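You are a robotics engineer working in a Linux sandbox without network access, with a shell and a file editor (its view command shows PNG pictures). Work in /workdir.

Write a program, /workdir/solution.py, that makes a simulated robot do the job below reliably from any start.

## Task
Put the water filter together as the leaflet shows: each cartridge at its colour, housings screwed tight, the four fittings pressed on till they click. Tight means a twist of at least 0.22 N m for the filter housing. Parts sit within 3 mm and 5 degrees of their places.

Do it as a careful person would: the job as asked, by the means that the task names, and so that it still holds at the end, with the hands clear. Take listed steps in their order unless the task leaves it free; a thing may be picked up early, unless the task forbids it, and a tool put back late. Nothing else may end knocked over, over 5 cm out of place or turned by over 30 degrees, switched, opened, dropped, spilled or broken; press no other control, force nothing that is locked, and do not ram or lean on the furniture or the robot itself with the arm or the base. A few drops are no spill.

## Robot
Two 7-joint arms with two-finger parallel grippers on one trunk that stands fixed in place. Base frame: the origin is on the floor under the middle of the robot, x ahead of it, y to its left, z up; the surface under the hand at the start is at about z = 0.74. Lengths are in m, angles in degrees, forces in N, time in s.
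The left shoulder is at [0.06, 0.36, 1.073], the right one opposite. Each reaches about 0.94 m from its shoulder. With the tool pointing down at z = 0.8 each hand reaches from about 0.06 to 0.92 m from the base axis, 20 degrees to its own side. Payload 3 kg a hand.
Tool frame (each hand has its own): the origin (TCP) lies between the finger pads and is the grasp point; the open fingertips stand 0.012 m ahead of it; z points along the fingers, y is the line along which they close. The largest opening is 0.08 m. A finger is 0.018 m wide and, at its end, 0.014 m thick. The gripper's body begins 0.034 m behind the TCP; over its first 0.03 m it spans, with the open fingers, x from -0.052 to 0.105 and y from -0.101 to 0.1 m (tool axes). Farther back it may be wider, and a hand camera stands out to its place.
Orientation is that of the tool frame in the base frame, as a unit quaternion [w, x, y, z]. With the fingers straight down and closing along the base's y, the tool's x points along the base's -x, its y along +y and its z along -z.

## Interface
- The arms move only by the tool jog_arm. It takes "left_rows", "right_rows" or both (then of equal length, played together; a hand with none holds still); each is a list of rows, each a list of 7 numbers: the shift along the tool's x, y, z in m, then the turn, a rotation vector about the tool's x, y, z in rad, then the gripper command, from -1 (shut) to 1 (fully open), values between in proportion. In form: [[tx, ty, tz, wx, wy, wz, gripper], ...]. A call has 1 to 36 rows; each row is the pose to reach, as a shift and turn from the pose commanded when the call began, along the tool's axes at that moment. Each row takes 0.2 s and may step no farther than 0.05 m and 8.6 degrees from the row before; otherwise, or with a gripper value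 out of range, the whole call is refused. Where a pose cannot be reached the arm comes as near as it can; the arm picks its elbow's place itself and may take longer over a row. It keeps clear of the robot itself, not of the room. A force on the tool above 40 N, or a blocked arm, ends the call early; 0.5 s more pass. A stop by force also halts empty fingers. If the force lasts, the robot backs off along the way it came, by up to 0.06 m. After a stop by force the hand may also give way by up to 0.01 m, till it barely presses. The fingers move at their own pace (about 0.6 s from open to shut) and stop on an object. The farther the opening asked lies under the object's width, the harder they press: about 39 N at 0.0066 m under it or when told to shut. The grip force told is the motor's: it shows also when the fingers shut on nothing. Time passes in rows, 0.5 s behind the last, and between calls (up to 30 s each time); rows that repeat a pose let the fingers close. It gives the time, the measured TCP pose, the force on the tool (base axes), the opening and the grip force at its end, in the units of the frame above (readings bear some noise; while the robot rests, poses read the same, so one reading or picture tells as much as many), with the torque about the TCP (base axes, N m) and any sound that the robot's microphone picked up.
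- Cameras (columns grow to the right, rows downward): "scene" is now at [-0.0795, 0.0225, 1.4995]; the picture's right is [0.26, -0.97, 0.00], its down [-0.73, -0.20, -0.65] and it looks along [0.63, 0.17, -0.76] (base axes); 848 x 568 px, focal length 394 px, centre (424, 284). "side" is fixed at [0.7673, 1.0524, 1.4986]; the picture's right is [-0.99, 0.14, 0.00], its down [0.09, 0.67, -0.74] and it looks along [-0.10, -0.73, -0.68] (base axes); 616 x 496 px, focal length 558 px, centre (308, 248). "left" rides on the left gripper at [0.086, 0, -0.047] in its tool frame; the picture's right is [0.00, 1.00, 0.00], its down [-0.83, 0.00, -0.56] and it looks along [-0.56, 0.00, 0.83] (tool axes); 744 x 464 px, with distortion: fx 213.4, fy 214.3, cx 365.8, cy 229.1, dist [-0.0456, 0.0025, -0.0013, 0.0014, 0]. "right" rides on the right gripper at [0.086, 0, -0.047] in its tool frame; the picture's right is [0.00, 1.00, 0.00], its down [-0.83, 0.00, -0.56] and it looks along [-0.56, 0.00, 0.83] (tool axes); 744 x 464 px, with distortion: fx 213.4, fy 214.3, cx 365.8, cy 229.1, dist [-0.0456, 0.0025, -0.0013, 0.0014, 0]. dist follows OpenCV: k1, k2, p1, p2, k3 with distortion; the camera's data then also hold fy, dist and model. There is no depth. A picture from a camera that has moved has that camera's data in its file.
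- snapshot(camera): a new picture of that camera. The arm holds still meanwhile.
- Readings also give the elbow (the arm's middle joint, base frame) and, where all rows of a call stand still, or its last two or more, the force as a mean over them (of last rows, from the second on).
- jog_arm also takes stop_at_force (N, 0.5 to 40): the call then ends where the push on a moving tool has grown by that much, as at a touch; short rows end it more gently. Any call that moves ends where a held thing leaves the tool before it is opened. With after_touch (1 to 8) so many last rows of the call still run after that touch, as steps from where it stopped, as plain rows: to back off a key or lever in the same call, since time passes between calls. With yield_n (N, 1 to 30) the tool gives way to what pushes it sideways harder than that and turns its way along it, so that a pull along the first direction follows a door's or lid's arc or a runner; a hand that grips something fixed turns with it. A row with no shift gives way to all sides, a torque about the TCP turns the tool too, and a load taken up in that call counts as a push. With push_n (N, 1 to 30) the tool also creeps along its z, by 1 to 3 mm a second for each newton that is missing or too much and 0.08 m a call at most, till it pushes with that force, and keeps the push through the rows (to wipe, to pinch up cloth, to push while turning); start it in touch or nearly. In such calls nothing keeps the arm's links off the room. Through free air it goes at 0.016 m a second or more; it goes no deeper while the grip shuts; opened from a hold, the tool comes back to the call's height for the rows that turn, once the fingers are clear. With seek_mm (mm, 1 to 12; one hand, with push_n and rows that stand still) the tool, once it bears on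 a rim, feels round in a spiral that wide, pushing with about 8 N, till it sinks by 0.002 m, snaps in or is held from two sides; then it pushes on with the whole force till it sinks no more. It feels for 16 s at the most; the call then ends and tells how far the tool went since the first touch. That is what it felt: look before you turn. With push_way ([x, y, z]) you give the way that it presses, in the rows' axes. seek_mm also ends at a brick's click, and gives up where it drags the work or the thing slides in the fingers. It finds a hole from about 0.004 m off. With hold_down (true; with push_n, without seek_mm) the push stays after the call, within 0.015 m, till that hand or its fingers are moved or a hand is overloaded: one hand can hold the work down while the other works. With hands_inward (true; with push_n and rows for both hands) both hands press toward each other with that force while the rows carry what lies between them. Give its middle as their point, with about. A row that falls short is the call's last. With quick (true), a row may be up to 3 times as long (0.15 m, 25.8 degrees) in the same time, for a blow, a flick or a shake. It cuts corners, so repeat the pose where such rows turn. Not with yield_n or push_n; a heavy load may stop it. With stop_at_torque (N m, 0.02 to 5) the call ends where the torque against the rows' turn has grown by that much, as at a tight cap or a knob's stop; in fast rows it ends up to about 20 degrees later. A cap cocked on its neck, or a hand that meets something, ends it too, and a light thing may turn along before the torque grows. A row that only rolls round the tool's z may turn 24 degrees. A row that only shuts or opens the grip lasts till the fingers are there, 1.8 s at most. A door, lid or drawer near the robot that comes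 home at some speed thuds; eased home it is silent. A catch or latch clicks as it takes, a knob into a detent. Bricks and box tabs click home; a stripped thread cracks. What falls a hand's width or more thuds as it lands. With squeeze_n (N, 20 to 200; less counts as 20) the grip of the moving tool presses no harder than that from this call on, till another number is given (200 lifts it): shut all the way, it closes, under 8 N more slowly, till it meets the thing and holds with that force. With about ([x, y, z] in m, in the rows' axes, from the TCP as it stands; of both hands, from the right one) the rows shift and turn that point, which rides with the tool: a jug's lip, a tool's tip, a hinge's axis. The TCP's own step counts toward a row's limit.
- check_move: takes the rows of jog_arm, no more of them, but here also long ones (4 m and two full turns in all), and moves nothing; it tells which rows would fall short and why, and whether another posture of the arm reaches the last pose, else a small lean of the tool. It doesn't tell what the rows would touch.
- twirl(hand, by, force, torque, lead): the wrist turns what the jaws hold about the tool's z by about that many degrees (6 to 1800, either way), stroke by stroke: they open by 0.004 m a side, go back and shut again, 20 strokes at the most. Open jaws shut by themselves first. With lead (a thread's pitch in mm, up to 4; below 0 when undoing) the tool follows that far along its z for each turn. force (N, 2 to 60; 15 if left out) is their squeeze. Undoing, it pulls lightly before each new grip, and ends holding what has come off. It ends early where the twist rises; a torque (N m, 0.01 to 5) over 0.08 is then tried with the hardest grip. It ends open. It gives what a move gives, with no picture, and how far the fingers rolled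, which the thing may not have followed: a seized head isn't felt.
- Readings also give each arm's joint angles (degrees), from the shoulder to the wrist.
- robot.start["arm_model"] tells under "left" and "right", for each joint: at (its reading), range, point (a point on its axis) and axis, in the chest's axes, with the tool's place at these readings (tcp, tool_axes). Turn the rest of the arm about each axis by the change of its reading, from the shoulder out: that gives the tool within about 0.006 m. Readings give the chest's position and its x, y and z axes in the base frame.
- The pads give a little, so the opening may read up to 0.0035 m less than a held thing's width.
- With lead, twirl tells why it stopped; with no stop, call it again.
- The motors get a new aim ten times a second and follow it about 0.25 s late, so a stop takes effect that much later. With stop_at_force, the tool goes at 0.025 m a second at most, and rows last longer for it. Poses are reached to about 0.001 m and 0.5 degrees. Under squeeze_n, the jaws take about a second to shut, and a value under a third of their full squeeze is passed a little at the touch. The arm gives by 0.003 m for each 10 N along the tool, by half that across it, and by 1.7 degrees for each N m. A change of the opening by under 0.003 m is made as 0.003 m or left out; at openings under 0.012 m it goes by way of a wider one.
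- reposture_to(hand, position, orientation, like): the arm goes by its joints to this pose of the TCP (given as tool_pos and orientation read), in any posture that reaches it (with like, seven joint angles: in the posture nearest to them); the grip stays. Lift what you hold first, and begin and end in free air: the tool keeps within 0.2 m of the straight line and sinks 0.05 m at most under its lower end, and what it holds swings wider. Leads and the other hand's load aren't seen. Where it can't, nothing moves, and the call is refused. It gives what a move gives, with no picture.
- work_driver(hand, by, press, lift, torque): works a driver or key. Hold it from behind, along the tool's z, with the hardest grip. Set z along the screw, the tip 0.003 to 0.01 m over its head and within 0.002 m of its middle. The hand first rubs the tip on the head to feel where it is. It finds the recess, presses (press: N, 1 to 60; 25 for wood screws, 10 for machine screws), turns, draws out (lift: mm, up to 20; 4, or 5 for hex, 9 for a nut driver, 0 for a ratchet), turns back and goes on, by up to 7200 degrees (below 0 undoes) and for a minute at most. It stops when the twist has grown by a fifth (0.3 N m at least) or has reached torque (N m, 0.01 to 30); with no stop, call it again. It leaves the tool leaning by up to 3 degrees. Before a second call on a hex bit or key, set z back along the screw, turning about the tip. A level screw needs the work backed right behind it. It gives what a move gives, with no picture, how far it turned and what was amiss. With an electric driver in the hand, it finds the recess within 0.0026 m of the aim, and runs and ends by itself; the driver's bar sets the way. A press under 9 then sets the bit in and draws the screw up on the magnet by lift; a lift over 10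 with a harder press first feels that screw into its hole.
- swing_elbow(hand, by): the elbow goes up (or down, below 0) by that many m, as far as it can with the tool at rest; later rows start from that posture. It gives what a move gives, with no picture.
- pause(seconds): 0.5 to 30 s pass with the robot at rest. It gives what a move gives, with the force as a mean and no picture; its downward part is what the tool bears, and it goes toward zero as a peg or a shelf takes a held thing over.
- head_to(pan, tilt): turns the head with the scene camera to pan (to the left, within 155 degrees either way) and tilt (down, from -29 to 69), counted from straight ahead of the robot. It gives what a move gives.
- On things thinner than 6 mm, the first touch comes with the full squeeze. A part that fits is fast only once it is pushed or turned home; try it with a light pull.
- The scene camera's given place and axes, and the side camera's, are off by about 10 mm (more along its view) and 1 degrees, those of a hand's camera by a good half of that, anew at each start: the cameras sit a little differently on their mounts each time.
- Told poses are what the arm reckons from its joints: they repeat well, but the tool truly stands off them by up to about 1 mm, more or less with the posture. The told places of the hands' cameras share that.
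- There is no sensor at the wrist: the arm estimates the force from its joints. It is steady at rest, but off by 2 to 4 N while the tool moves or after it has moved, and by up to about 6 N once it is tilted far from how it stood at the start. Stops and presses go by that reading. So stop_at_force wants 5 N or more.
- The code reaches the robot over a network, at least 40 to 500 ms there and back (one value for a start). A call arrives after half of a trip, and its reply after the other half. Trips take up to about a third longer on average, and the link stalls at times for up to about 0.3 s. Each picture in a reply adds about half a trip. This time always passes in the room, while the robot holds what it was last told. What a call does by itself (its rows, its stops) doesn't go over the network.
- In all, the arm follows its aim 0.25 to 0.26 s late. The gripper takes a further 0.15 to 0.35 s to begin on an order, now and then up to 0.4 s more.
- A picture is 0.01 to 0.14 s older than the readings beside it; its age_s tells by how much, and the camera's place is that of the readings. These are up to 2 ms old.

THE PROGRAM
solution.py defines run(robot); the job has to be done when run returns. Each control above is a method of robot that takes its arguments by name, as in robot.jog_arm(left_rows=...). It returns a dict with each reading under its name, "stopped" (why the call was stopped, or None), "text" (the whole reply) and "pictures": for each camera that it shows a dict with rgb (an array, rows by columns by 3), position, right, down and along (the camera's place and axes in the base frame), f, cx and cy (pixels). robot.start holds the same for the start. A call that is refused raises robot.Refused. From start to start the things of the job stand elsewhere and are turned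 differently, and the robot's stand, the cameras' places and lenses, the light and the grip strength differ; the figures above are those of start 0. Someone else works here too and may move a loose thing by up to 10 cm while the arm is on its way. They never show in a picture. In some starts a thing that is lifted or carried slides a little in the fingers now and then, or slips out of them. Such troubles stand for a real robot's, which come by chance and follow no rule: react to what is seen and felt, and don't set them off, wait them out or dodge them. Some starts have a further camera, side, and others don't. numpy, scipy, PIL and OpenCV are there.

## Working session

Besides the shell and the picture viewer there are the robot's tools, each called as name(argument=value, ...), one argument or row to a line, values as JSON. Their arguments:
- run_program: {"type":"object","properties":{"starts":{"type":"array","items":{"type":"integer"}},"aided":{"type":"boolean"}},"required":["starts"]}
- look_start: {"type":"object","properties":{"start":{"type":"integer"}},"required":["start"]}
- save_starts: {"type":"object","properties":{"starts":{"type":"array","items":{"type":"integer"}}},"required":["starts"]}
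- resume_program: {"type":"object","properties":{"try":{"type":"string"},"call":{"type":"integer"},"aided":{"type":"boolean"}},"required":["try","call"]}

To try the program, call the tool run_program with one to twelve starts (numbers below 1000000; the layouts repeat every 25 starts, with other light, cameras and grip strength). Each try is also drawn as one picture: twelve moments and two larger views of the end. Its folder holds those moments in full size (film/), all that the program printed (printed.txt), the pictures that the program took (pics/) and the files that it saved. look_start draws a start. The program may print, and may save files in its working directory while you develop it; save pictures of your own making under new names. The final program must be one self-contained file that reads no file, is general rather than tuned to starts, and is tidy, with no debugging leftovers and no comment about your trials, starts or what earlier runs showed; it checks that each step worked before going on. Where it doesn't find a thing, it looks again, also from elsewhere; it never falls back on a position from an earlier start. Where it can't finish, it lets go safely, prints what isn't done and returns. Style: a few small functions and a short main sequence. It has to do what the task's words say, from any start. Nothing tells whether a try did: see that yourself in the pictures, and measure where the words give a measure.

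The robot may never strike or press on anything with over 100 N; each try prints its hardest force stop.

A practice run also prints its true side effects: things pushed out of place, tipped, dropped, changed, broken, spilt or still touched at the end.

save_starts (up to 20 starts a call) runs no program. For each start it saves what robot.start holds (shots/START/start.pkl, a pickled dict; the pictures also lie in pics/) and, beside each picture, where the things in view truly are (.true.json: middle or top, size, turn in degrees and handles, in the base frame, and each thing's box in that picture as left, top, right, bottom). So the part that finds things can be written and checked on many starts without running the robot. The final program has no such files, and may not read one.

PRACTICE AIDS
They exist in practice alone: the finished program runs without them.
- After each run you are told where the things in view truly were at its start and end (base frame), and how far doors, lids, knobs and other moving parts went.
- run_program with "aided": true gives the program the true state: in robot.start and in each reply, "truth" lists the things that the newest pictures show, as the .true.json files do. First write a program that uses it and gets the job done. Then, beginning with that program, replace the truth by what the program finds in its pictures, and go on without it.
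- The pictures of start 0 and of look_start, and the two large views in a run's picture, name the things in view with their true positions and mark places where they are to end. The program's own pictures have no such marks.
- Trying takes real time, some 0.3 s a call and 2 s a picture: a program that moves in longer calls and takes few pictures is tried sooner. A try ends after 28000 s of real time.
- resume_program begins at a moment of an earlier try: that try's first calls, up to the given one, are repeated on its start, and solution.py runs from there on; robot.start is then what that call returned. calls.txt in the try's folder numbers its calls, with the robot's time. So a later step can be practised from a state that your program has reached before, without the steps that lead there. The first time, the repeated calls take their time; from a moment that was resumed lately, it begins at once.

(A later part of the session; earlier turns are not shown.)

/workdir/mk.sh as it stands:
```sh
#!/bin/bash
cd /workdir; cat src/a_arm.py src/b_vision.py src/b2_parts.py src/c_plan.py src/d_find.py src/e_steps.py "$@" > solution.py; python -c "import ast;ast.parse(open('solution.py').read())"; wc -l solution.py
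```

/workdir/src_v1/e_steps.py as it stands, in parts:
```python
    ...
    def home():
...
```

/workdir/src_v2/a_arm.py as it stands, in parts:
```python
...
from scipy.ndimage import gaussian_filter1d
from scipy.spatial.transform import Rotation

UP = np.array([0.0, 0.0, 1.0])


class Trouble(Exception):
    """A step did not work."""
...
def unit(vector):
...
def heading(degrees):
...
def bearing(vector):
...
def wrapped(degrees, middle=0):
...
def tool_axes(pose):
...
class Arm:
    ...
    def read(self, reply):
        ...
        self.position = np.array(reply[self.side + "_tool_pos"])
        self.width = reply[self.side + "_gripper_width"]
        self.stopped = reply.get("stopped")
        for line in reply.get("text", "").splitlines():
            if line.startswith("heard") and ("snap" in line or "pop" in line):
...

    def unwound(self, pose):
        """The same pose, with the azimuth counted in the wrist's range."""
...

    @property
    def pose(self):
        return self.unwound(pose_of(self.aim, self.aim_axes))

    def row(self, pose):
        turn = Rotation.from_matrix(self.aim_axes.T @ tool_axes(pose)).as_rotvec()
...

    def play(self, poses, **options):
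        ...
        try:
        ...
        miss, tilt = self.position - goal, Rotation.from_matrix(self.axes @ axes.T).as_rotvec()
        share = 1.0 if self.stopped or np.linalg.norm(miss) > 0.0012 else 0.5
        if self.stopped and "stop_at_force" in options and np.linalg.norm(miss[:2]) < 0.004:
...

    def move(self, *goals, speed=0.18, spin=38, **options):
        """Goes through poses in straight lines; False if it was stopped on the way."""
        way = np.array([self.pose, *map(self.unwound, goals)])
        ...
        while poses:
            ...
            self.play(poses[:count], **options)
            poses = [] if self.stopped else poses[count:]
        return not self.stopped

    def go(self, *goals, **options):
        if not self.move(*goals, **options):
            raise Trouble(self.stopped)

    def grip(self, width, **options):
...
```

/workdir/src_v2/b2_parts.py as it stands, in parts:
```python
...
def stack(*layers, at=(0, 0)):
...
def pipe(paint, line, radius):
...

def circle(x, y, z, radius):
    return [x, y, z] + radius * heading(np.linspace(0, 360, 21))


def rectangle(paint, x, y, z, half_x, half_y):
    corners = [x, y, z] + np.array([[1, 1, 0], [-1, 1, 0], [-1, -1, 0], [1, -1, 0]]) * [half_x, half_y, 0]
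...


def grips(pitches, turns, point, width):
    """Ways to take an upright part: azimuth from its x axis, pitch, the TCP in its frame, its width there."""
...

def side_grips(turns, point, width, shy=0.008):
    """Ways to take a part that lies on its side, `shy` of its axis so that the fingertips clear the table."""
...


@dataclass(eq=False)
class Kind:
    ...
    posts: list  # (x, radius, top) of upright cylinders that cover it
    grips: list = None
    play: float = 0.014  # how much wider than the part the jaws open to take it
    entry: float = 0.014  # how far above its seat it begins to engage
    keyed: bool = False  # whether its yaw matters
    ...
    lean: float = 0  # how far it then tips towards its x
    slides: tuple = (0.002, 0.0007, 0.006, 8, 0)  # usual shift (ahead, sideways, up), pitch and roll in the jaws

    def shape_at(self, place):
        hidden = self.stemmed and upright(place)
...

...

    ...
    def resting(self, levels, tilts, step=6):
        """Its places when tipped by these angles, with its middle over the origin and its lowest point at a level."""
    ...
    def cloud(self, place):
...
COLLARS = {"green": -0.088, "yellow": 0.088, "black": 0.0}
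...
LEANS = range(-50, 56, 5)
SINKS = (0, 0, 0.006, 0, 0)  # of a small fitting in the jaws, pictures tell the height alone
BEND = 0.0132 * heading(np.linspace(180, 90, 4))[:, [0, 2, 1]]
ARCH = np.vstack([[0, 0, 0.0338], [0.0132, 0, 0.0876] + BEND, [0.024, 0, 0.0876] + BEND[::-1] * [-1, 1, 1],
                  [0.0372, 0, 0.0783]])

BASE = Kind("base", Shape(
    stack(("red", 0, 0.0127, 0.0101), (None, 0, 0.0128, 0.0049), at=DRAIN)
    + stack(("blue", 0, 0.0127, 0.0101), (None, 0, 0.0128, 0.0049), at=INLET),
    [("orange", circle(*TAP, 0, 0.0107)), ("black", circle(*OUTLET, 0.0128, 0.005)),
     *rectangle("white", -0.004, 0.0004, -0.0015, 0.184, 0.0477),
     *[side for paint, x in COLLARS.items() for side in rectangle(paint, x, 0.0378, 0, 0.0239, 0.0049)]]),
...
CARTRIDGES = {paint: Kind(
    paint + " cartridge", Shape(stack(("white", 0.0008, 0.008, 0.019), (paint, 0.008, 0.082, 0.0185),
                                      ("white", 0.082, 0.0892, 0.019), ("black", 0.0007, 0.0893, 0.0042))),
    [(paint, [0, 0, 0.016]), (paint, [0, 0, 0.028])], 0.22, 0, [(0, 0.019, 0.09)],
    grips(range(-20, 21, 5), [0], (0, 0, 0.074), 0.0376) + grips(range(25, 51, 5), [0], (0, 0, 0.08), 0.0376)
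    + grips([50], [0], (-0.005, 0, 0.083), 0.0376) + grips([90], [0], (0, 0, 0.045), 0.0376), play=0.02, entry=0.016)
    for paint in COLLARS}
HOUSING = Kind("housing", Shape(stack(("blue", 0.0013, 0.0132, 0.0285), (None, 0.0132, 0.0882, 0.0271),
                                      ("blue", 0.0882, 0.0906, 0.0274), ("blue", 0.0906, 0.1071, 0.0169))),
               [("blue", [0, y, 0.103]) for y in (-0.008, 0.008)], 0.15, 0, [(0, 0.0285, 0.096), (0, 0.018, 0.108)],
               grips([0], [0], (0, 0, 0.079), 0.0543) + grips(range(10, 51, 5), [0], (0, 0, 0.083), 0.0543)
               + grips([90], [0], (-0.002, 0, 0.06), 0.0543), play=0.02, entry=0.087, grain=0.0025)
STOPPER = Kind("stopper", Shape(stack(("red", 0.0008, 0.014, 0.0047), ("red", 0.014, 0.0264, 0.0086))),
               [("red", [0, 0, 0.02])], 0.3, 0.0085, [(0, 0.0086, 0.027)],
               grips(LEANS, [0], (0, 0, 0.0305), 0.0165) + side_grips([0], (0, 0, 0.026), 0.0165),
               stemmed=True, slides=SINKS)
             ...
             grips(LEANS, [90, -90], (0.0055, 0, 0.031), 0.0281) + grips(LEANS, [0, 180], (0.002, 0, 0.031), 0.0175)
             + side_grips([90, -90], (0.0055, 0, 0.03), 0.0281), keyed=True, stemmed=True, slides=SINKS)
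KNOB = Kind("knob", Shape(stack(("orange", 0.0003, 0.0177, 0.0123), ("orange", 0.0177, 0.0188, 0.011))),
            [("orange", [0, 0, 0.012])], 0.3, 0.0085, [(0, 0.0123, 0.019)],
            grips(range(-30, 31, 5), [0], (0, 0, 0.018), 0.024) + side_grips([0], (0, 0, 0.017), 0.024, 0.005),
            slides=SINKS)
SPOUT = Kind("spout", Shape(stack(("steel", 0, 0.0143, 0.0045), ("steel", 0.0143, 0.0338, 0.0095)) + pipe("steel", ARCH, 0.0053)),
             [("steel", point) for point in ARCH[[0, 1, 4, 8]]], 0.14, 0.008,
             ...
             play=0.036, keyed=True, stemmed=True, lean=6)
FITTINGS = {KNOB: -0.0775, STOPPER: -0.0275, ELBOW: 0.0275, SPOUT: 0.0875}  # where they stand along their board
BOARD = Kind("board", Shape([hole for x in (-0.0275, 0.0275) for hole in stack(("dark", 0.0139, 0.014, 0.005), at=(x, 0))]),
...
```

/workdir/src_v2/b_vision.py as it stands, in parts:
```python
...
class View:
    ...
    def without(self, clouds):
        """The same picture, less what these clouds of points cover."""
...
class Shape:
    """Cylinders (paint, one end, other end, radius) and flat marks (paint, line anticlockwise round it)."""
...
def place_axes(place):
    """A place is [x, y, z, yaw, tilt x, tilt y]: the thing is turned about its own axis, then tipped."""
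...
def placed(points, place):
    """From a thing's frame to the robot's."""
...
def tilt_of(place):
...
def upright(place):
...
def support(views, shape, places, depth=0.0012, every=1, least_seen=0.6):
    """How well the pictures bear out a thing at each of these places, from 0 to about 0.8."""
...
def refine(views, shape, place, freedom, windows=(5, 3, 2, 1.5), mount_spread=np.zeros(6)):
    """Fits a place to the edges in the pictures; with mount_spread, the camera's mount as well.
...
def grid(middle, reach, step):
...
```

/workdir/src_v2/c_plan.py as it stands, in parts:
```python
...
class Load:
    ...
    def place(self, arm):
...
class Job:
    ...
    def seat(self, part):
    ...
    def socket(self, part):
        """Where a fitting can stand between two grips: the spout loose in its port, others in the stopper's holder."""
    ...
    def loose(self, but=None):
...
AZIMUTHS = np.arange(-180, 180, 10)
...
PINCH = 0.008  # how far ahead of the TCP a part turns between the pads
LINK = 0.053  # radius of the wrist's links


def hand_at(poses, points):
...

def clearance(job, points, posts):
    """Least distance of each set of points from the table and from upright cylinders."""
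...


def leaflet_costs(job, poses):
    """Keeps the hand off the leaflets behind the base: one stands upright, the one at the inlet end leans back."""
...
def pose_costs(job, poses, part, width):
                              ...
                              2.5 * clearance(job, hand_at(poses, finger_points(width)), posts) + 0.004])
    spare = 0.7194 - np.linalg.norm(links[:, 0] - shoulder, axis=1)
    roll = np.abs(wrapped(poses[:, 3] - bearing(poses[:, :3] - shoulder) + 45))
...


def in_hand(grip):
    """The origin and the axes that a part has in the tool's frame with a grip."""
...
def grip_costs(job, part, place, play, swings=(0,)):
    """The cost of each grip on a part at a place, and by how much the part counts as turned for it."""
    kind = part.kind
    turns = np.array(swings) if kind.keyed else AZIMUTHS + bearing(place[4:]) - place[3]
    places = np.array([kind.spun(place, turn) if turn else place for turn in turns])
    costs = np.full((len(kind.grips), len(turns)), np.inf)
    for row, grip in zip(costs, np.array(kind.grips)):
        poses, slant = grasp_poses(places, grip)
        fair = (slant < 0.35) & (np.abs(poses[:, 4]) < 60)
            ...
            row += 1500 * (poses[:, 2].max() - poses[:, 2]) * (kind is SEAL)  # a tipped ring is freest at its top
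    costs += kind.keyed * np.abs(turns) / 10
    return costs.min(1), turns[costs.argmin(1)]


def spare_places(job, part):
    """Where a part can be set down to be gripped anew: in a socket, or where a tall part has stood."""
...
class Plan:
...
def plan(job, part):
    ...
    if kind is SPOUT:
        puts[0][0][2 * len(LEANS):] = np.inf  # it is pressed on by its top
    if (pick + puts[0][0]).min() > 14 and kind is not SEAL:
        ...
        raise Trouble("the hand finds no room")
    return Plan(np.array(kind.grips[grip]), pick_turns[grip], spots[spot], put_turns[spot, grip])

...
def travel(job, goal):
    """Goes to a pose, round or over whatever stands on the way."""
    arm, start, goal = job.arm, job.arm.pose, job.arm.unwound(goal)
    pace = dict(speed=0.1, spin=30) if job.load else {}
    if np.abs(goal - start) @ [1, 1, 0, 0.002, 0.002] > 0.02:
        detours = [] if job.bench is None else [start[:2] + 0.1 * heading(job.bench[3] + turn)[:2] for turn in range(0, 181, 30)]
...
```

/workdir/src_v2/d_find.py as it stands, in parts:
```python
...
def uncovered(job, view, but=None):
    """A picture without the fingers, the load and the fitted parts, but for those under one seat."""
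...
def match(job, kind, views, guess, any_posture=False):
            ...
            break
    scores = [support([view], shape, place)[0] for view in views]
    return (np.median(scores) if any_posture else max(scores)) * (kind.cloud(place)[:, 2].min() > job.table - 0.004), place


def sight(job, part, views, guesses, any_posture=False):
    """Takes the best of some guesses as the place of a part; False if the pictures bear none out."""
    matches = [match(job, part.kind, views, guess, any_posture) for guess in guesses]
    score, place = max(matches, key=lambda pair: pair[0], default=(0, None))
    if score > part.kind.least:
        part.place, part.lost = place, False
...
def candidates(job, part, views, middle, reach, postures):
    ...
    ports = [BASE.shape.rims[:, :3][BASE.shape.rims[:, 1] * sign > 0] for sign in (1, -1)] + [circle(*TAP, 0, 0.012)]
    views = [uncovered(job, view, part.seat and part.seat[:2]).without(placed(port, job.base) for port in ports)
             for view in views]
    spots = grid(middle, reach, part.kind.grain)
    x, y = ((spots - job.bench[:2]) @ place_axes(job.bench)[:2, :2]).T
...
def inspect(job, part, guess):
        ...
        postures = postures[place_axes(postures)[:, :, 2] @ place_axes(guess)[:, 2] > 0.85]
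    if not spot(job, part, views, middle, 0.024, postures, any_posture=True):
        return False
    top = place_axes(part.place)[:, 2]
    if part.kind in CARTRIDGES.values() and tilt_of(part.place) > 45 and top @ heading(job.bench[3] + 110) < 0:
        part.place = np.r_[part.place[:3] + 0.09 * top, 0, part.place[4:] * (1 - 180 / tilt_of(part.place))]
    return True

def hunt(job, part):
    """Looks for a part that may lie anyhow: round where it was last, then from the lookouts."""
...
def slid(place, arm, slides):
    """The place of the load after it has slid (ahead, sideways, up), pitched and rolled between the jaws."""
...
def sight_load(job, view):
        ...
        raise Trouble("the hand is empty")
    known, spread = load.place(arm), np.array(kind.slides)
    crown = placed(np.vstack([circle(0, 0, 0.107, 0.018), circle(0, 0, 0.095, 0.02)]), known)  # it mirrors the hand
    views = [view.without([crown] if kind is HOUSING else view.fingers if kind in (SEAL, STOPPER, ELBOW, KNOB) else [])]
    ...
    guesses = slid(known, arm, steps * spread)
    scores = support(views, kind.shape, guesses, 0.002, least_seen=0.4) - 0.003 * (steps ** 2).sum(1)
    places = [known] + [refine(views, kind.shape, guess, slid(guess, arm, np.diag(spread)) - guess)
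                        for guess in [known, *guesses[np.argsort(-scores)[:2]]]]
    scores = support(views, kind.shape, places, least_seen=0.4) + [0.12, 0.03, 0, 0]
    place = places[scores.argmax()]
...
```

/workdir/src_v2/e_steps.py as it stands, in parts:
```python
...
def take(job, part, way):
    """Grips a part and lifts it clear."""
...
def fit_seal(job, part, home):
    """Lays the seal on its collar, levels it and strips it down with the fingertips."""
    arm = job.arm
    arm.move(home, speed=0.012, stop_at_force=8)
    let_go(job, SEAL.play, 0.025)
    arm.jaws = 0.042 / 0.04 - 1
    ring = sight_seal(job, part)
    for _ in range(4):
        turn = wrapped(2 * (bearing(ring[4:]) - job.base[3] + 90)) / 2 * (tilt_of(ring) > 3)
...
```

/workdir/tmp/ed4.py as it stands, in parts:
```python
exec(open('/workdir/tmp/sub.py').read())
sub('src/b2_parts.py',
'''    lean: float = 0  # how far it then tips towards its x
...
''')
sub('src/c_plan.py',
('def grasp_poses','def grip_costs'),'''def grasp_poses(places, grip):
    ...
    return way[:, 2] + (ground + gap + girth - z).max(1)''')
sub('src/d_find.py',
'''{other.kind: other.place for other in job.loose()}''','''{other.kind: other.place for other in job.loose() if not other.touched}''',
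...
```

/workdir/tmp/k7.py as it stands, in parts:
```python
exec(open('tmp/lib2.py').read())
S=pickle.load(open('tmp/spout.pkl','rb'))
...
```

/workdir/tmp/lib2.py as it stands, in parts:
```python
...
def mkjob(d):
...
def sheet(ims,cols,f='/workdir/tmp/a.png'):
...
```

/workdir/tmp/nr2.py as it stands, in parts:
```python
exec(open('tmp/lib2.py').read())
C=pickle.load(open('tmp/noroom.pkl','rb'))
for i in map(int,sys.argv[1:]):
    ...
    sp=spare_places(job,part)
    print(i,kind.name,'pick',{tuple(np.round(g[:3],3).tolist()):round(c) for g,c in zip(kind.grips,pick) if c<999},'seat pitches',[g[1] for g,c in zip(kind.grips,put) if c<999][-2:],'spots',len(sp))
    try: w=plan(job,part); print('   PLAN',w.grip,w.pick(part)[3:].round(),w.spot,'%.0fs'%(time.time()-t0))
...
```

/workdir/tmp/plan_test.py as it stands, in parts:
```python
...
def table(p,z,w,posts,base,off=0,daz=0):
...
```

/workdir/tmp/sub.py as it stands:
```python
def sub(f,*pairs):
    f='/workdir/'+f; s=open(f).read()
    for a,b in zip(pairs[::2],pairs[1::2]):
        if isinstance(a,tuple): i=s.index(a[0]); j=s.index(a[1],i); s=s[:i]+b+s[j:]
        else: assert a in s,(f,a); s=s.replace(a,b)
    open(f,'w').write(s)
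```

```bash
cd /workdir && cat > tmp/ed1.py <<'E'
exec(open('/workdir/tmp/sub.py').read())
sub('src/a_arm.py',
'''        self.width = reply[self.side + "_gripper_width"]
        self.stopped = reply.get("stopped")
''','''        self.width, self.joints = reply[self.side + "_gripper_width"], reply[self.side + "_joint angles"]
        self.stopped, self.short = reply.get("stopped") or "", "out of reach" in reply.get("text", "")
''',
'''        share = 1.0 if self.stopped''','''        self.short &= bool(np.linalg.norm(miss) > 0.004 or np.linalg.norm(tilt) > 0.05)
        share = 1.0 if self.short or self.stopped''',
'False if it was stopped on the way','False if it was stopped or fell short',
'''            poses = [] if self.stopped else poses[count:]
        return not self.stopped

    def go(self, *goals, **options):
        if not self.move(*goals, **options):
            raise Trouble(self.stopped)
''','''            if self.stopped or self.short:
                return False
            poses = poses[count:]
        return True

    def go(self, *goals, roughly=False, **options):
        if not self.move(*goals, **options) and (self.stopped or not roughly):
            raise Trouble(self.stopped or "it is out of reach")

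    def untwist(self):
        """Brings joints that have wound up back to an easy posture, high over the table."""
        self.go(np.r_[self.aim[:2], 1.08, self.pose[3:]], roughly=True)
        self.go(np.r_[EASY_POINT, self.pose[3:]], roughly=True)
        with contextlib.suppress(self.robot.Refused):
            self.read(self.robot.reposture_to(hand=self.side, position=EASY_POINT, orientation=[0, 0, 1, 0], like=EASY_JOINTS))
            self.aim, self.aim_axes = self.position, self.axes
''',
'''UP = np.array([0.0, 0.0, 1.0])
''','''UP = np.array([0.0, 0.0, 1.0])
EASY_POINT, EASY_JOINTS = [0.45, 0.45, 1.12], [0, 0, 0, 120, 0, 60, 0]
''')

sub('src/b2_parts.py',
('def circle(','def rectangle'),'''def circle(x, y, z, radius, span=180):
    return [x, y, z] + radius * heading(np.linspace(-span, span, 21 if span == 180 else 13))


''',
('def side_grips(','@dataclass'),'''def side_grips(pitches, turns, point, width, shy=0.008):
    """Ways to take a part that lies on its side, `shy` of its axis so that the fingertips clear the table."""
    return [(turn + flip, sign * pitch, *(point - shy * heading(turn)), width)
            for turn in turns for pitch in pitches for flip, sign in ((0, 1), (180, -1))]


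''',
'''    grips: list = None
''','''    grips: list = None
    side_grips: list = ()
''',
'''    slides: tuple''','''    glints: list = ()  # marks that show while it is in the hand
    slides: tuple''',
'''BEND = 0.0132''','''SLOPES, SQUARE = (35, 40, 45, 50), (70, 90, 110)
BEND = 0.0132''',
('ARCH = np.vstack','BASE = Kind'),'''ARCH = np.vstack([[0, 0, 0.036], [0.0132, 0, 0.0876] + BEND, [0.0246, 0, 0.0876] + BEND[::-1] * [-1, 1, 1],
                  [0.0378, 0, 0.0803]])

''',
('''    + grips([50], [0], (-0.005''','HOUSING = Kind'),'''    + grips([50], [0], (-0.005, 0, 0.083), 0.0376),
    side_grips([45, 50], [0], (0, 0, 0.081), 0.0376, 0.002)
    + [grip for z in (0.025, 0.045, 0.065) for grip in side_grips(SQUARE, [0], (0, 0, z), 0.0376, 0.007)],
    play=0.02, entry=0.016) for paint in COLLARS}
''',
('''(0, 0, 0.083), 0.0543)
''','STOPPER = Kind'),'''(0, 0, 0.083), 0.0543),
               side_grips([45, 50], [0], (0, 0, 0.083), 0.0543, 0.002)
               + [grip for z in (0.03, 0.05, 0.07) for grip in side_grips(SQUARE, [0], (0, 0, z), 0.0543, 0.004)],
               play=0.02, entry=0.087, grain=0.0025)
''',
'0.0165) + side_grips([0], (0, 0, 0.026), 0.0165),','0.0165), side_grips(SLOPES + SQUARE, [0], (0, 0, 0.026), 0.0165),',
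'''0.0175)
             + side_grips([90, -90], (0.0055, 0, 0.03), 0.0281), keyed''','''0.0175),
             side_grips(SLOPES + SQUARE, [90, -90], (0.0055, 0, 0.03), 0.0281), keyed''',
'0.024) + side_grips([0], (0, 0, 0.017), 0.024, 0.005),','0.024), side_grips(SLOPES + SQUARE, [0], (0, 0, 0.017), 0.024, 0.005),',
('SPOUT = Kind','FITTINGS ='),'''SPOUT = Kind("spout", Shape(stack(("steel", 0.001, 0.0143, 0.0045), ("steel", 0.0143, 0.035, 0.009)) + pipe("steel", ARCH, 0.0051)),
             [("steel", point) for point in ARCH[[0, 1, 4, 8]]], 0.14, 0.008,
             [(x, 0.0075, 0.108) for x in (0, 0.013, 0.026, 0.039)],
             grips(LEANS, [0, 180], (0.014, 0, 0.098), 0.0101), side_grips(SLOPES + SQUARE, [90, -90], (0, 0, 0.058), 0.0101),
             play=0.036, keyed=True, stemmed=True, lean=5,
             glints=[("white", circle(0, 0, 0.0336, 0.009, 40)), ("white", circle(0, 0, 0.036, 0.0068, -40))])
''')

sub('src/c_plan.py',
'''def clearance(''','''def wrist_bends(arm, poses, wrists):
    """The sine of how far the hand bends down from the forearm; the wrist hardly bends the other way."""
    line = wrists - arm.shoulder
    span = np.linalg.norm(line, axis=1, keepdims=True)
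    slope = np.arccos(np.minimum((span ** 2 + FOREARM ** 2 - UPPER_ARM ** 2) / (2 * span * FOREARM), 1))
    under = unit(np.cross(line, np.cross(line, UP))) * np.cos(slope) - unit(line) * np.sin(slope)
    return (tool_axes(poses)[:, :, 2] * under).sum(1)


def clearance(''',
'''LINK = 0.053  # radius of the wrist's links
''','''LINK = 0.053  # radius of the wrist's links
UPPER_ARM, FOREARM = 0.3266, 0.3928
''',
('    spare = 0.7194','def in_hand'),'''    spare = UPPER_ARM + FOREARM - np.linalg.norm(links[:, 0] - shoulder, axis=1)
    bend, lean = wrist_bends(job.arm, poses, links[:, 0]), np.abs(poses[:, 4])
    roll = np.abs(wrapped(poses[:, 3] - bearing(poses[:, :3] - shoulder) + 45))
    costs = (np.maximum(0.025 - room, 0) ** 2 * 2e4 + np.maximum(0.02 - spare, 0) * 100 + np.maximum(0.2 - bend, 0) * 100
             + leaflet_costs(job, poses) + lean / 25 + roll / 200 + np.maximum(roll - 120, 0) / 10)
    return np.where((room > 0.002) & (spare > 0.001) & (bend > -0.15) & (roll + lean / 2 < 160), costs, np.inf)


''',
'''    costs = np.full((len(kind.grips), len(turns)), np.inf)
    for row, grip in zip(costs, np.array(kind.grips)):
''','''    costs = np.full((len(kind.all_grips), len(turns)), np.inf)
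    for row, grip in zip(costs, kind.all_grips):
''',
'''    costs += kind.keyed * np.abs(turns) / 10
''','''    costs += kind.keyed * np.abs(turns) / 10
    costs[len(kind.grips):] += 3
''',
'puts[0][0][2 * len(LEANS):]','puts[0][0][len(kind.grips):]',
'Plan(np.array(kind.grips[grip]),','Plan(kind.all_grips[grip],',
'''    arm, start, goal = job.arm, job.arm.pose, job.arm.unwound(goal)
    pace = dict(speed=0.1, spin=30) if job.load else {}
''','''    arm = job.arm
    if not job.load and np.abs(arm.joints[:5:2]).max() > 110:
        arm.untwist()
    start, goal = arm.pose, arm.unwound(goal)
    pace = dict(speed=0.1, spin=30, roughly=True) if job.load else dict(roughly=True)
''')
sub('src/b2_parts.py','''    def shape_at(''','''    @property
    def all_grips(self):
        return np.array([*self.grips, *self.side_grips])

    def shape_at(''')

sub('src/d_find.py',
'''    scores = [support([view], shape, place)[0] for view in views]
    return (np.median(scores) if any_posture else max(scores)) * (kind.cloud(place)[:, 2].min() > job.table - 0.004), place
''','''    scores = [support([view], shape, place)[0] for view in views]
    return (np.median(scores) if any_posture else max(scores)) * possible(job, kind, place), place


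def possible(job, kind, place):
    """Whether a part at this place stays out of the table and the base."""
    x, y, z = ((kind.cloud(place) - job.base[:3]) @ place_axes(job.base)).T
    return (z > np.where((np.abs(x) < 0.175) & (np.abs(y) < 0.042), -0.005, -0.004 - BASE.rest)).all()
''',
'''    views = [uncovered(job, view, part.seat and part.seat[:2]).without(placed(port, job.base) for port in ports)
             for view in views]
''','''    clouds = [placed(port, job.base) for port in ports]
    clouds += [other.kind.cloud(other.place) for other in job.loose(part) if part.touched and not other.kind.rest]
    views = [uncovered(job, view, part.seat and part.seat[:2]).without(clouds) for view in views]
''',
('''    top = place_axes(part.place)[:, 2]''','''        part.place = np.r_[part.place[:3] + 0.09'''),'''    top = place_axes(part.place)[:, 2]
    if kind in CARTRIDGES.values() and top @ (heading(job.bench[3] + 110) + 5 * UP) < 0:  # its ends are alike
''',
'''    known, spread = load.place(arm), np.array(kind.slides)
''','''    known, spread, shape = load.place(arm), np.array(kind.slides), Shape(kind.shape.cylinders, kind.glints)
''',
'support(views, kind.shape, guesses, 0.002','support(views, shape, guesses, 0.002',
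'refine(views, kind.shape, guess, slid(','refine(views, shape, guess, slid(',
'support(views, kind.shape, places, least_seen=0.4)','support(views, shape, places, least_seen=0.4)')
E
python tmp/ed1.py && sed -i 's/zip(kind.grips,/zip(kind.all_grips,/g; s/np.array(kind.grips)/kind.all_grips/' tmp/nr2.py && time python tmp/nr2.py 1 2 3 4 10 11 17 13 16 18 19 20 2>&1 | cut -c1-260
```

```text
1 green cartridge pick {(180.0, -90.0, -0.007): 29, (180.0, -110.0, -0.007): 4} seat pitches [np.float64(50.0), np.float64(-50.0)] spots 14
      [ 0.    90.    -0.007] [-223.  -45.] body,link,finger,spare [ 39.  89.  13. 307.] roll -173
      [ 0.    90.    -0.007] [-223.  -45.] body,link,finger,spare [ 26.  79.  12. 310.] roll -175
      [ 0.    90.    -0.007] [-230.  -43.] body,link,finger,spare [ 15.  71.  12. 303.] roll 177
2 black cartridge pick {} seat pitches [np.float64(50.0), np.float64(-50.0)] spots 27
      [ 0. 50.  0.] [-133.  -41.] body,link,finger,spare [ -4. -28. -22. 260.] roll -89
      [ 0.    50.    -0.005] [-133.  -41.] body,link,finger,spare [  1. -27. -21. 264.] roll -89
      [ 0.    50.    -0.002] [-133.  -41.] body,link,finger,spare [ -2. -28. -21. 261.] roll -89
      [ 0.    90.    -0.007] [-133.   -1.] body,link,finger,spare [-13.  13. -20. 171.] roll -92
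      [ 0.    90.    -0.007] [-133.   -1.] body,link,finger,spare [-13.  12. -21. 186.] roll -91
      [ 0.    90.    -0.007] [-133.   -1.] body,link,finger,spare [-14.  16. -21. 200.] roll -90
3 housing pick {(0.0, 70.0, -0.004): 9, (180.0, -70.0, -0.004): 9, (0.0, 90.0, -0.004): 10, (180.0, -90.0, -0.004): 10, (0.0, 110.0, -0.004): 37, (180.0, -110.0, -0.004): 35} seat pitches [np.float64(50.0), np.float64(-50.0)] spots 50
   PLAN [ 0.     70.     -0.004   0.      0.07    0.0543] [44. -1.] [  0.3426   0.1669   0.7685 270.      90.      -0.    ] 9s
4 housing pick {(180.0, -70.0, -0.004): 38, (180.0, -90.0, -0.004): 3, (180.0, -110.0, -0.004): 4} seat pitches [np.float64(50.0), np.float64(-50.0)] spots 64
   PLAN [180.     -90.      -0.004    0.       0.03     0.0543] [-43.  -1.] [  0.4389   0.2888   0.7685 240.      77.9423 -45.    ] 10s
10 yellow cartridge pick {(180.0, -70.0, -0.007): 9, (180.0, -110.0, -0.007): 7} seat pitches [np.float64(50.0), np.float64(-50.0)] spots 11
      [ 0. 50.  0.] [-221.  -42.] body,link,finger,spare [ 17.  71.   3. 270.] roll 169
      [ 0.    50.    -0.005] [-221.  -42.] body,link,finger,spare [ 21.  75.   8. 274.] roll 169
      [ 0.    50.    -0.002] [-221.  -42.] body,link,finger,spare [ 19.  73.   5. 271.] roll 169
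      [ 0.    90.    -0.007] [-221.   -0.] body,link,finger,spare [ 25.  95.  -2. 201.] roll 174
      [ 0.    90.    -0.007] [-221.   -0.] body,link,finger,spare [ 31.  98.  -2. 213.] roll 172
      [ 0.    90.    -0.007] [-221.   -0.] body,link,finger,spare [ 39. 101.  -1. 224.] roll 170
11 green cartridge pick {(180.0, -70.0, -0.007): 17, (180.0, -90.0, -0.007): 4, (180.0, -110.0, -0.007): 7} seat pitches [np.float64(50.0), np.float64(-50.0)] spots 39
      [ 0. 50.  0.] [-220.  -40.] body,link,finger,spare [ 22.  83.  -3. 387.] roll -175
      [ 0.    50.    -0.005] [-219.  -38.] body,link,finger,spare [ 20.  90.   2. 392.] roll -174
      [ 0.    50.    -0.002] [-220.  -40.] body,link,finger,spare [ 22.  85.  -1. 389.] roll -175
      [ 0.    90.    -0.007] [-220.    2.] body,link,finger,spare [ 23.  62.   5. 289.] roll -171
      [ 0.    90.    -0.007] [-220.    2.] body,link,finger,spare [ 17.  79.   5. 305.] roll -172
      [ 0.    90.    -0.007] [-220.    2.] body,link,finger,spare [ 17.  81.   6. 321.] roll -173
17 black cartridge pick {} seat pitches [np.float64(50.0), np.float64(-50.0)] spots 30
      [ 0. 50.  0.] [-130.  -43.] body,link,finger,spare [-15.   1.  -7. 325.] roll -83
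      [ 0.    50.    -0.005] [-131.  -43.] body,link,finger,spare [-15.   1.  -5. 328.] roll -83
      [ 0.    50.    -0.002] [-130.  -43.] body,link,finger,spare [-15.   0.  -8. 326.] roll -83
      [ 0.    90.    -0.007] [-130.   -2.] body,link,finger,spare [ 12.  55.  -3. 254.] roll -87
      [ 0.    90.    -0.007] [-130.   -2.] body,link,finger,spare [ 20.  66.  -4. 266.] roll -86
      [ 0.    90.    -0.007] [-130.   -2.] body,link,finger,spare [ 19.  54.  -4. 279.] roll -84
13 knob pick {(180.0, -70.0, -0.005): 12} seat pitches [np.float64(-45.0), np.float64(-50.0)] spots 78
   PLAN [180.    -70.     -0.005   0.      0.017   0.024] [-44.  13.] [  0.3526   0.0434   0.752   30.     -45.      77.9423] 9s
16 spout pick {(90.0, -90.0, -0.0): 12, (90.0, -110.0, -0.0): 4} seat pitches [np.float64(50.0), np.float64(-50.0)] spots 193
   PLAN [  90.     -110.       -0.        0.008     0.058     0.0101] [-93.  -4.] [  0.4339   0.1615   0.7488 330.      77.9423 -45.    ] 16s
18 elbow pick {} seat pitches [np.float64(35.0), np.float64(-35.0)] spots 180
      [-90.      50.       0.0055] [-261.  -34.] body,link,finger,spare [ -6. -16.  -7.   3.] roll 124
      [-90.      50.       0.0055] [-261.  -34.] body,link,finger,spare [ -7. -12.  -7.   6.] roll 124
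      [-90.      90.       0.0055] [-261.    6.] body,link,finger,spare [-7.  2. -8. 43.] roll 124
19 stopper pick {} seat pitches [np.float64(50.0), np.float64(-50.0)] spots 85
      [ 0. 50.  0.] [-27. -40.] body,link,finger,spare [-24.  10. -17. -15.] roll 11
      [ 0.    50.    -0.008] [-26. -40.] body,link,finger,spare [-26.  17.  -9. -12.] roll 12
      [ 0.    90.    -0.008] [-27.   2.] body,link,finger,spare [-17.  27.  -5. 122.] roll 11
20 elbow pick {} seat pitches [np.float64(25.0), np.float64(30.0)] spots 180
      [90.     90.      0.0055] [-20. -24.] body,link,finger,spare [ 1. 50.  0. 27.] roll 10
real	2m30.922s
user	2m29.618s
sys	0m0.512s
```

```bash
cd /workdir && cat > tmp/ed2.py <<'E'
exec(open('/workdir/tmp/sub.py').read())
sub('src/b2_parts.py',
('def side_grips(','@dataclass'),'''def side_grips(slopes, turns, points, width, shy=0.008):
    """Ways to take a part that lies on its side, `shy` of its axis so that the fingertips clear the table."""
    hands = [(0, pitch) for pitch in (*slopes, 70, 90, 110)] + [(180, -pitch) for pitch in (70, 90, 110)]
    return [(turn + flip, pitch, *(point - shy * heading(turn)), width)
            for turn in turns for point in points for flip, pitch in hands]


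''',
'SLOPES, SQUARE = (35, 40, 45, 50), (70, 90, 110)','SLOPES = range(35, 51, 5)',
('    side_grips([45, 50], [0], (0, 0, 0.081)','play=0.02, entry=0.016'),'    side_grips([], [0], np.outer([0.025, 0.045, 0.065], UP), 0.0376, 0.007), ',
('               side_grips([45, 50], [0], (0, 0, 0.083)','play=0.02, entry=0.087'),'               side_grips([], [0], np.outer([0.03, 0.05, 0.07], UP), 0.0543, 0.004), ',
'SLOPES + SQUARE, [0], (0, 0, 0.026)','SLOPES, [0], [(0, 0, 0.026)]',
'SLOPES + SQUARE, [90, -90], (0.0055, 0, 0.03)','SLOPES, [90, -90], [(0.0055, 0, 0.03)]',
'SLOPES + SQUARE, [0], (0, 0, 0.017)','SLOPES, [0], [(0, 0, 0.017)]',
'SLOPES + SQUARE, [90, -90], (0, 0, 0.058)','SLOPES, [90, -90], [(0, 0, 0.058)]')
sub('src/d_find.py',
('    if not spot(job, part, views, middle, 0.024','def hunt'),'''    return spot(job, part, views, middle, 0.024, postures, any_posture=True)


''')
sub('src/c_plan.py',
('def spare_places','@dataclass\nclass Plan'),'''def free_spots(job, part):
    """The two roomiest spots in easy reach between where the parts were laid out."""
    homes = [other.home[:2] for other in job.parts]
    spots = np.array([np.r_[a + share * (b - a), job.table + 0.2]
                      for a, b in itertools.combinations(homes, 2) for share in np.linspace(0, 1, 7)])
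    posts = [(x, y, radius + top - job.table, 2) for x, y, radius, top in job.posts(part)]
    room = clearance(job, spots[:, None], posts) - np.maximum(np.linalg.norm(spots - job.arm.shoulder, axis=1) - 0.65, 0)
    for _ in range(2):
        spot = spots[room.argmax()]
        room[np.linalg.norm(spots - spot, axis=1) < 0.08] = -1
        yield spot


def spare_places(job, part):
    """Where a part can be set down to be gripped anew: in a socket, or on the table."""
    kind, lying = part.kind, tilt_of(part.place) > 45
    places = [np.r_[job.socket(part), yaw, 0, 0] for yaw in (AZIMUTHS if kind.keyed else [0]) if kind.stemmed]
    posts, postures = job.posts(part), kind.resting([job.table], [0] * (not kind.stemmed) + [90] * bool(lying), 30)
    for spot, posture in itertools.product(free_spots(job, part), postures):
        place = posture + [*spot[:2], 0, 0, 0, 0]
        if clearance(job, kind.cloud(place) * [1, 1, 0] + UP * (job.table + 0.004), posts) > 0.003:
            places.append(place)
    return places


def handier_end(job, part):
    """The ends of a lying cartridge are alike; gives its place with the one on top that is easier to take."""
    place = part.place
    other = np.r_[placed(0.09 * UP, place), 0, place[4:] * (1 - 180 / tilt_of(place))]
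    return min([place, other], key=lambda end: grip_costs(job, part, end, part.kind.play)[0][:len(part.kind.grips)].min())


''',
'''    kind = part.kind
    swings =''','''    kind = part.kind
    if kind in CARTRIDGES.values() and not upright(part.place):
        part.place = handier_end(job, part)
    swings =''')
E
python tmp/ed2.py && time python tmp/nr2.py 1 2 3 4 10 11 17 13 16 18 19 20 2>&1 | cut -c1-200 | grep -v '^      '
```

```text
1 green cartridge pick {(180.0, -90.0, -0.007): 29, (180.0, -110.0, -0.007): 4} seat pitches [np.float64(50.0), np.float64(50.0)] spots 0
   PLAN [ 0.     50.     -0.005   0.      0.083   0.0376] [-43.   4.] None 1s
2 black cartridge pick {} seat pitches [np.float64(50.0), np.float64(50.0)] spots 0
3 housing pick {(0.0, 70.0, -0.004): 9, (0.0, 90.0, -0.004): 10, (0.0, 110.0, -0.004): 37, (180.0, -70.0, -0.004): 9, (180.0, -90.0, -0.004): 10, (180.0, -110.0, -0.004): 35} seat pitches [np.float64(
   PLAN [ 0.     70.     -0.004   0.      0.07    0.0543] [44. -1.] [  0.3426   0.1669   0.7685 270.      90.      -0.    ] 3s
4 housing pick {(180.0, -70.0, -0.004): 38, (180.0, -90.0, -0.004): 3, (180.0, -110.0, -0.004): 4} seat pitches [np.float64(45.0), np.float64(50.0)] spots 26
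   PLAN [180.     -90.      -0.004    0.       0.03     0.0543] [-43.  -1.] [  0.2908   0.0772   0.7685  30.     -45.      77.9423] 3s
10 yellow cartridge pick {(180.0, -70.0, -0.007): 9, (180.0, -110.0, -0.007): 7} seat pitches [np.float64(50.0), np.float64(50.0)] spots 1
11 green cartridge pick {(180.0, -70.0, -0.007): 17, (180.0, -90.0, -0.007): 4, (180.0, -110.0, -0.007): 7} seat pitches [np.float64(50.0), np.float64(50.0)] spots 0
17 black cartridge pick {} seat pitches [np.float64(50.0), np.float64(50.0)] spots 0
13 knob pick {(180.0, -70.0, -0.005): 12} seat pitches [np.float64(40.0), np.float64(45.0)] spots 26
   PLAN [180.    -70.     -0.005   0.      0.017   0.024] [-44.  13.] [  0.3526   0.0434   0.752   30.     -45.      77.9423] 2s
16 spout pick {(90.0, -90.0, -0.0): 12, (90.0, -110.0, -0.0): 4} seat pitches [np.float64(45.0), np.float64(50.0)] spots 84
   PLAN [  90.     -110.       -0.        0.008     0.058     0.0101] [-93.  -4.] [  0.4206   0.1172   0.7488 330.      77.9423 -45.    ] 9s
18 elbow pick {} seat pitches [np.float64(35.0), np.float64(-35.0)] spots 84
19 stopper pick {} seat pitches [np.float64(45.0), np.float64(50.0)] spots 25
20 elbow pick {} seat pitches [np.float64(25.0), np.float64(30.0)] spots 84
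real	1m6.122s
user	1m5.814s
sys	0m0.233s
```

View /workdir/start0/pics/000_scene.png

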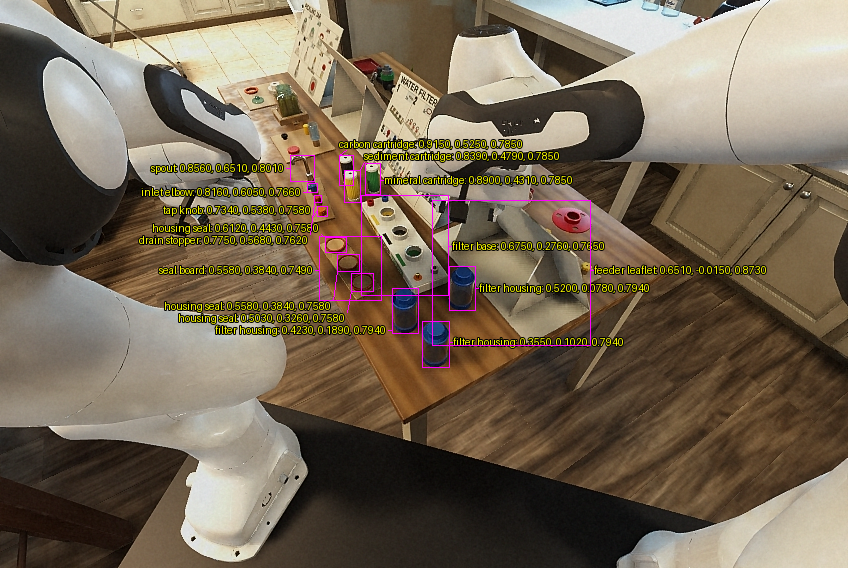

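View /workdir/start0/pics/000_side.png

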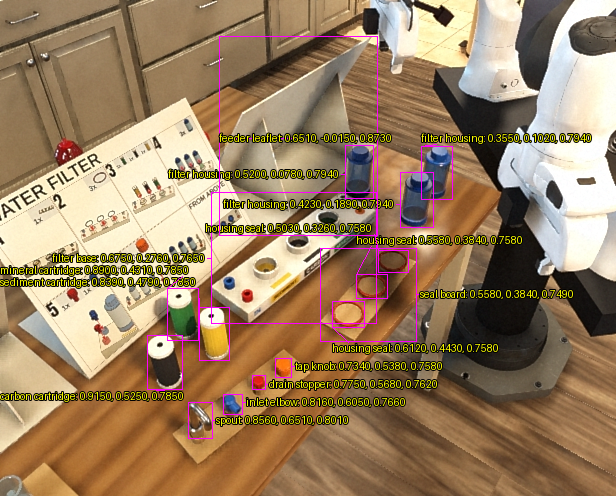

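```bash
cd /workdir && cat > tmp/map.py <<'E'
exec(open('tmp/lib2.py').read())
C=pickle.load(open('tmp/noroom.pkl','rb')); ims=[]
for i in map(int,sys.argv[1:]):
    r,n,idx,place,ds=C[i]; job=mkjob(ds[-1]); part=job.parts[idx]; part.place=place; part.lost=False; kind=part.kind
    im=np.full((330,760,3),255,np.uint8); P=lambda p:tuple((((np.r_[p[:2],0]-job.bench[:3])@place_axes(job.bench))[:2]*[-800,800]+[380,90]).astype(int).tolist())
    for x,y,rr,t in job.posts(part): cv2.circle(im,P([x,y]),int(rr*800),(0,0,0) if t>.8 else (160,160,160),1)
    for q in kind.cloud(place): cv2.circle(im,P(q),1,(0,0,255),-1)
    for s in free_spots(job,part): cv2.circle(im,P(s),5,(0,160,0),-1)
    cv2.circle(im,P(job.arm.shoulder),int(.65*800),(255,0,0),1)
    cv2.putText(im,'%d %s %s z%.3f t%.0f'%(i,r,kind.name,place[2],tilt_of(place)),(5,15),0,.5,(0,0,0)); ims.append(im)
sheet(ims,2)
E
python tmp/map.py 2 10 11 17 18 19 20 13
```

```text
(no output)
```

View /workdir/tmp/a.png

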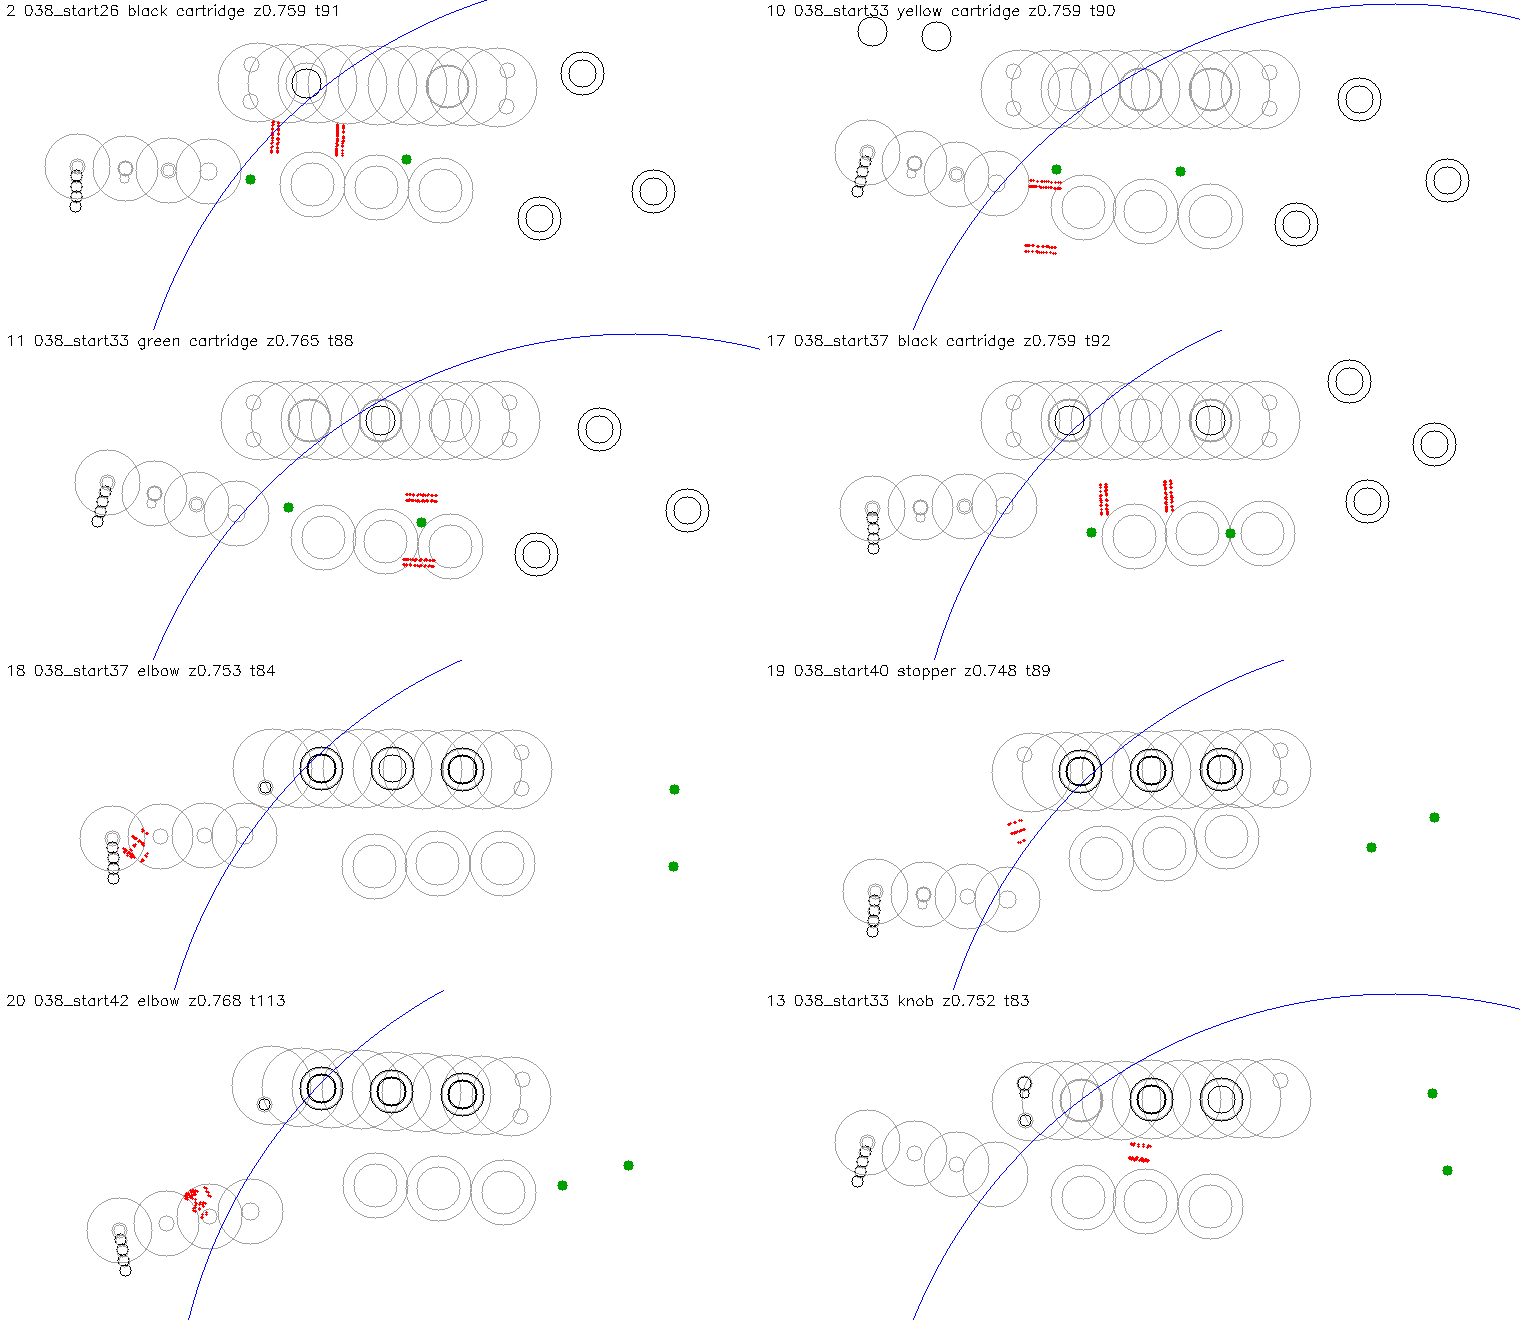

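```bash
cd /workdir && cat > tmp/ed3.py <<'E'
exec(open('/workdir/tmp/sub.py').read())
sub('src/a_arm.py','from scipy.spatial.transform','from scipy.spatial import Delaunay\nfrom scipy.spatial.transform')
sub('src/c_plan.py',
('def free_spots','def spare_places'),'''def room_at(job, part, spots):
    """How far each spot of the table is from other things; none is counted outside where the parts were laid out."""
    posts = [(x, y, radius + 0.2 * (top - job.table), 2) for x, y, radius, top in job.posts(part)]
    inside = Delaunay([other.home[:2] for other in job.parts]).find_simplex(spots) >= 0
    return np.where(inside, clearance(job, np.c_[spots, np.ones(len(spots))][:, None], posts), -1)


def free_spots(job, part):
    """The three roomiest spots of the table in easy reach."""
    spots = grid(job.base, 0.5, 0.01)
    room = room_at(job, part, spots) - np.maximum(np.linalg.norm(spots - job.arm.shoulder[:2], axis=1) - 0.7, 0) / 2
    for _ in range(3):
        spot = spots[room.argmax()]
        room[np.linalg.norm(spots - spot, axis=1) < 0.07] = -1
        yield spot


''')
E
python tmp/ed3.py && python tmp/map.py 2 10 11 17 && time python tmp/nr2.py 1 3 4 10 11  2>&1 | cut -c1-200
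```

```text
1 green cartridge pick {(180.0, -90.0, -0.007): 29, (180.0, -110.0, -0.007): 4} seat pitches [np.float64(50.0), np.float64(50.0)] spots 15
   PLAN [ 0.     50.     -0.005   0.      0.083   0.0376] [-43.   4.] None 4s
3 housing pick {(0.0, 70.0, -0.004): 9, (0.0, 90.0, -0.004): 10, (0.0, 110.0, -0.004): 37, (180.0, -70.0, -0.004): 9, (180.0, -90.0, -0.004): 10, (180.0, -110.0, -0.004): 35} seat pitches [np.float64(
   PLAN [ 0.     70.     -0.004   0.      0.07    0.0543] [44. -1.] [  0.3554   0.1728   0.7685 270.      90.      -0.    ] 5s
4 housing pick {(180.0, -70.0, -0.004): 38, (180.0, -90.0, -0.004): 3, (180.0, -110.0, -0.004): 4} seat pitches [np.float64(45.0), np.float64(50.0)] spots 39
   PLAN [180.     -90.      -0.004    0.       0.03     0.0543] [-43.  -1.] [  0.3034   0.083    0.7685  30.     -45.      77.9423] 4s
10 yellow cartridge pick {(180.0, -70.0, -0.007): 9, (180.0, -110.0, -0.007): 7} seat pitches [np.float64(50.0), np.float64(50.0)] spots 25
      [ 0. 50.  0.] [-221.  -42.] body,link,finger,spare [ 17.  71.   3. 270.] roll 169
      [ 0.    50.    -0.005] [-221.  -42.] body,link,finger,spare [ 21.  75.   8. 274.] roll 169
      [ 0.    90.    -0.007] [-221.   -0.] body,link,finger,spare [ 25.  95.  -2. 201.] roll 174
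      [ 0.    90.    -0.007] [-221.   -0.] body,link,finger,spare [ 31.  98.  -2. 213.] roll 172
      [ 0.    90.    -0.007] [-221.   -0.] body,link,finger,spare [ 39. 101.  -1. 224.] roll 170
11 green cartridge pick {(180.0, -70.0, -0.007): 17, (180.0, -90.0, -0.007): 4, (180.0, -110.0, -0.007): 7} seat pitches [np.float64(50.0), np.float64(50.0)] spots 25
      [ 0. 50.  0.] [-220.  -40.] body,link,finger,spare [ 22.  83.  -3. 387.] roll -175
      [ 0.    50.    -0.005] [-219.  -38.] body,link,finger,spare [ 20.  90.   2. 392.] roll -174
      [ 0.    90.    -0.007] [-220.    2.] body,link,finger,spare [ 23.  62.   5. 289.] roll -171
      [ 0.    90.    -0.007] [-220.    2.] body,link,finger,spare [ 17.  79.   5. 305.] roll -172
      [ 0.    90.    -0.007] [-220.    2.] body,link,finger,spare [ 17.  81.   6. 321.] roll -173
real	0m23.608s
user	0m23.289s
sys	0m0.207s
```

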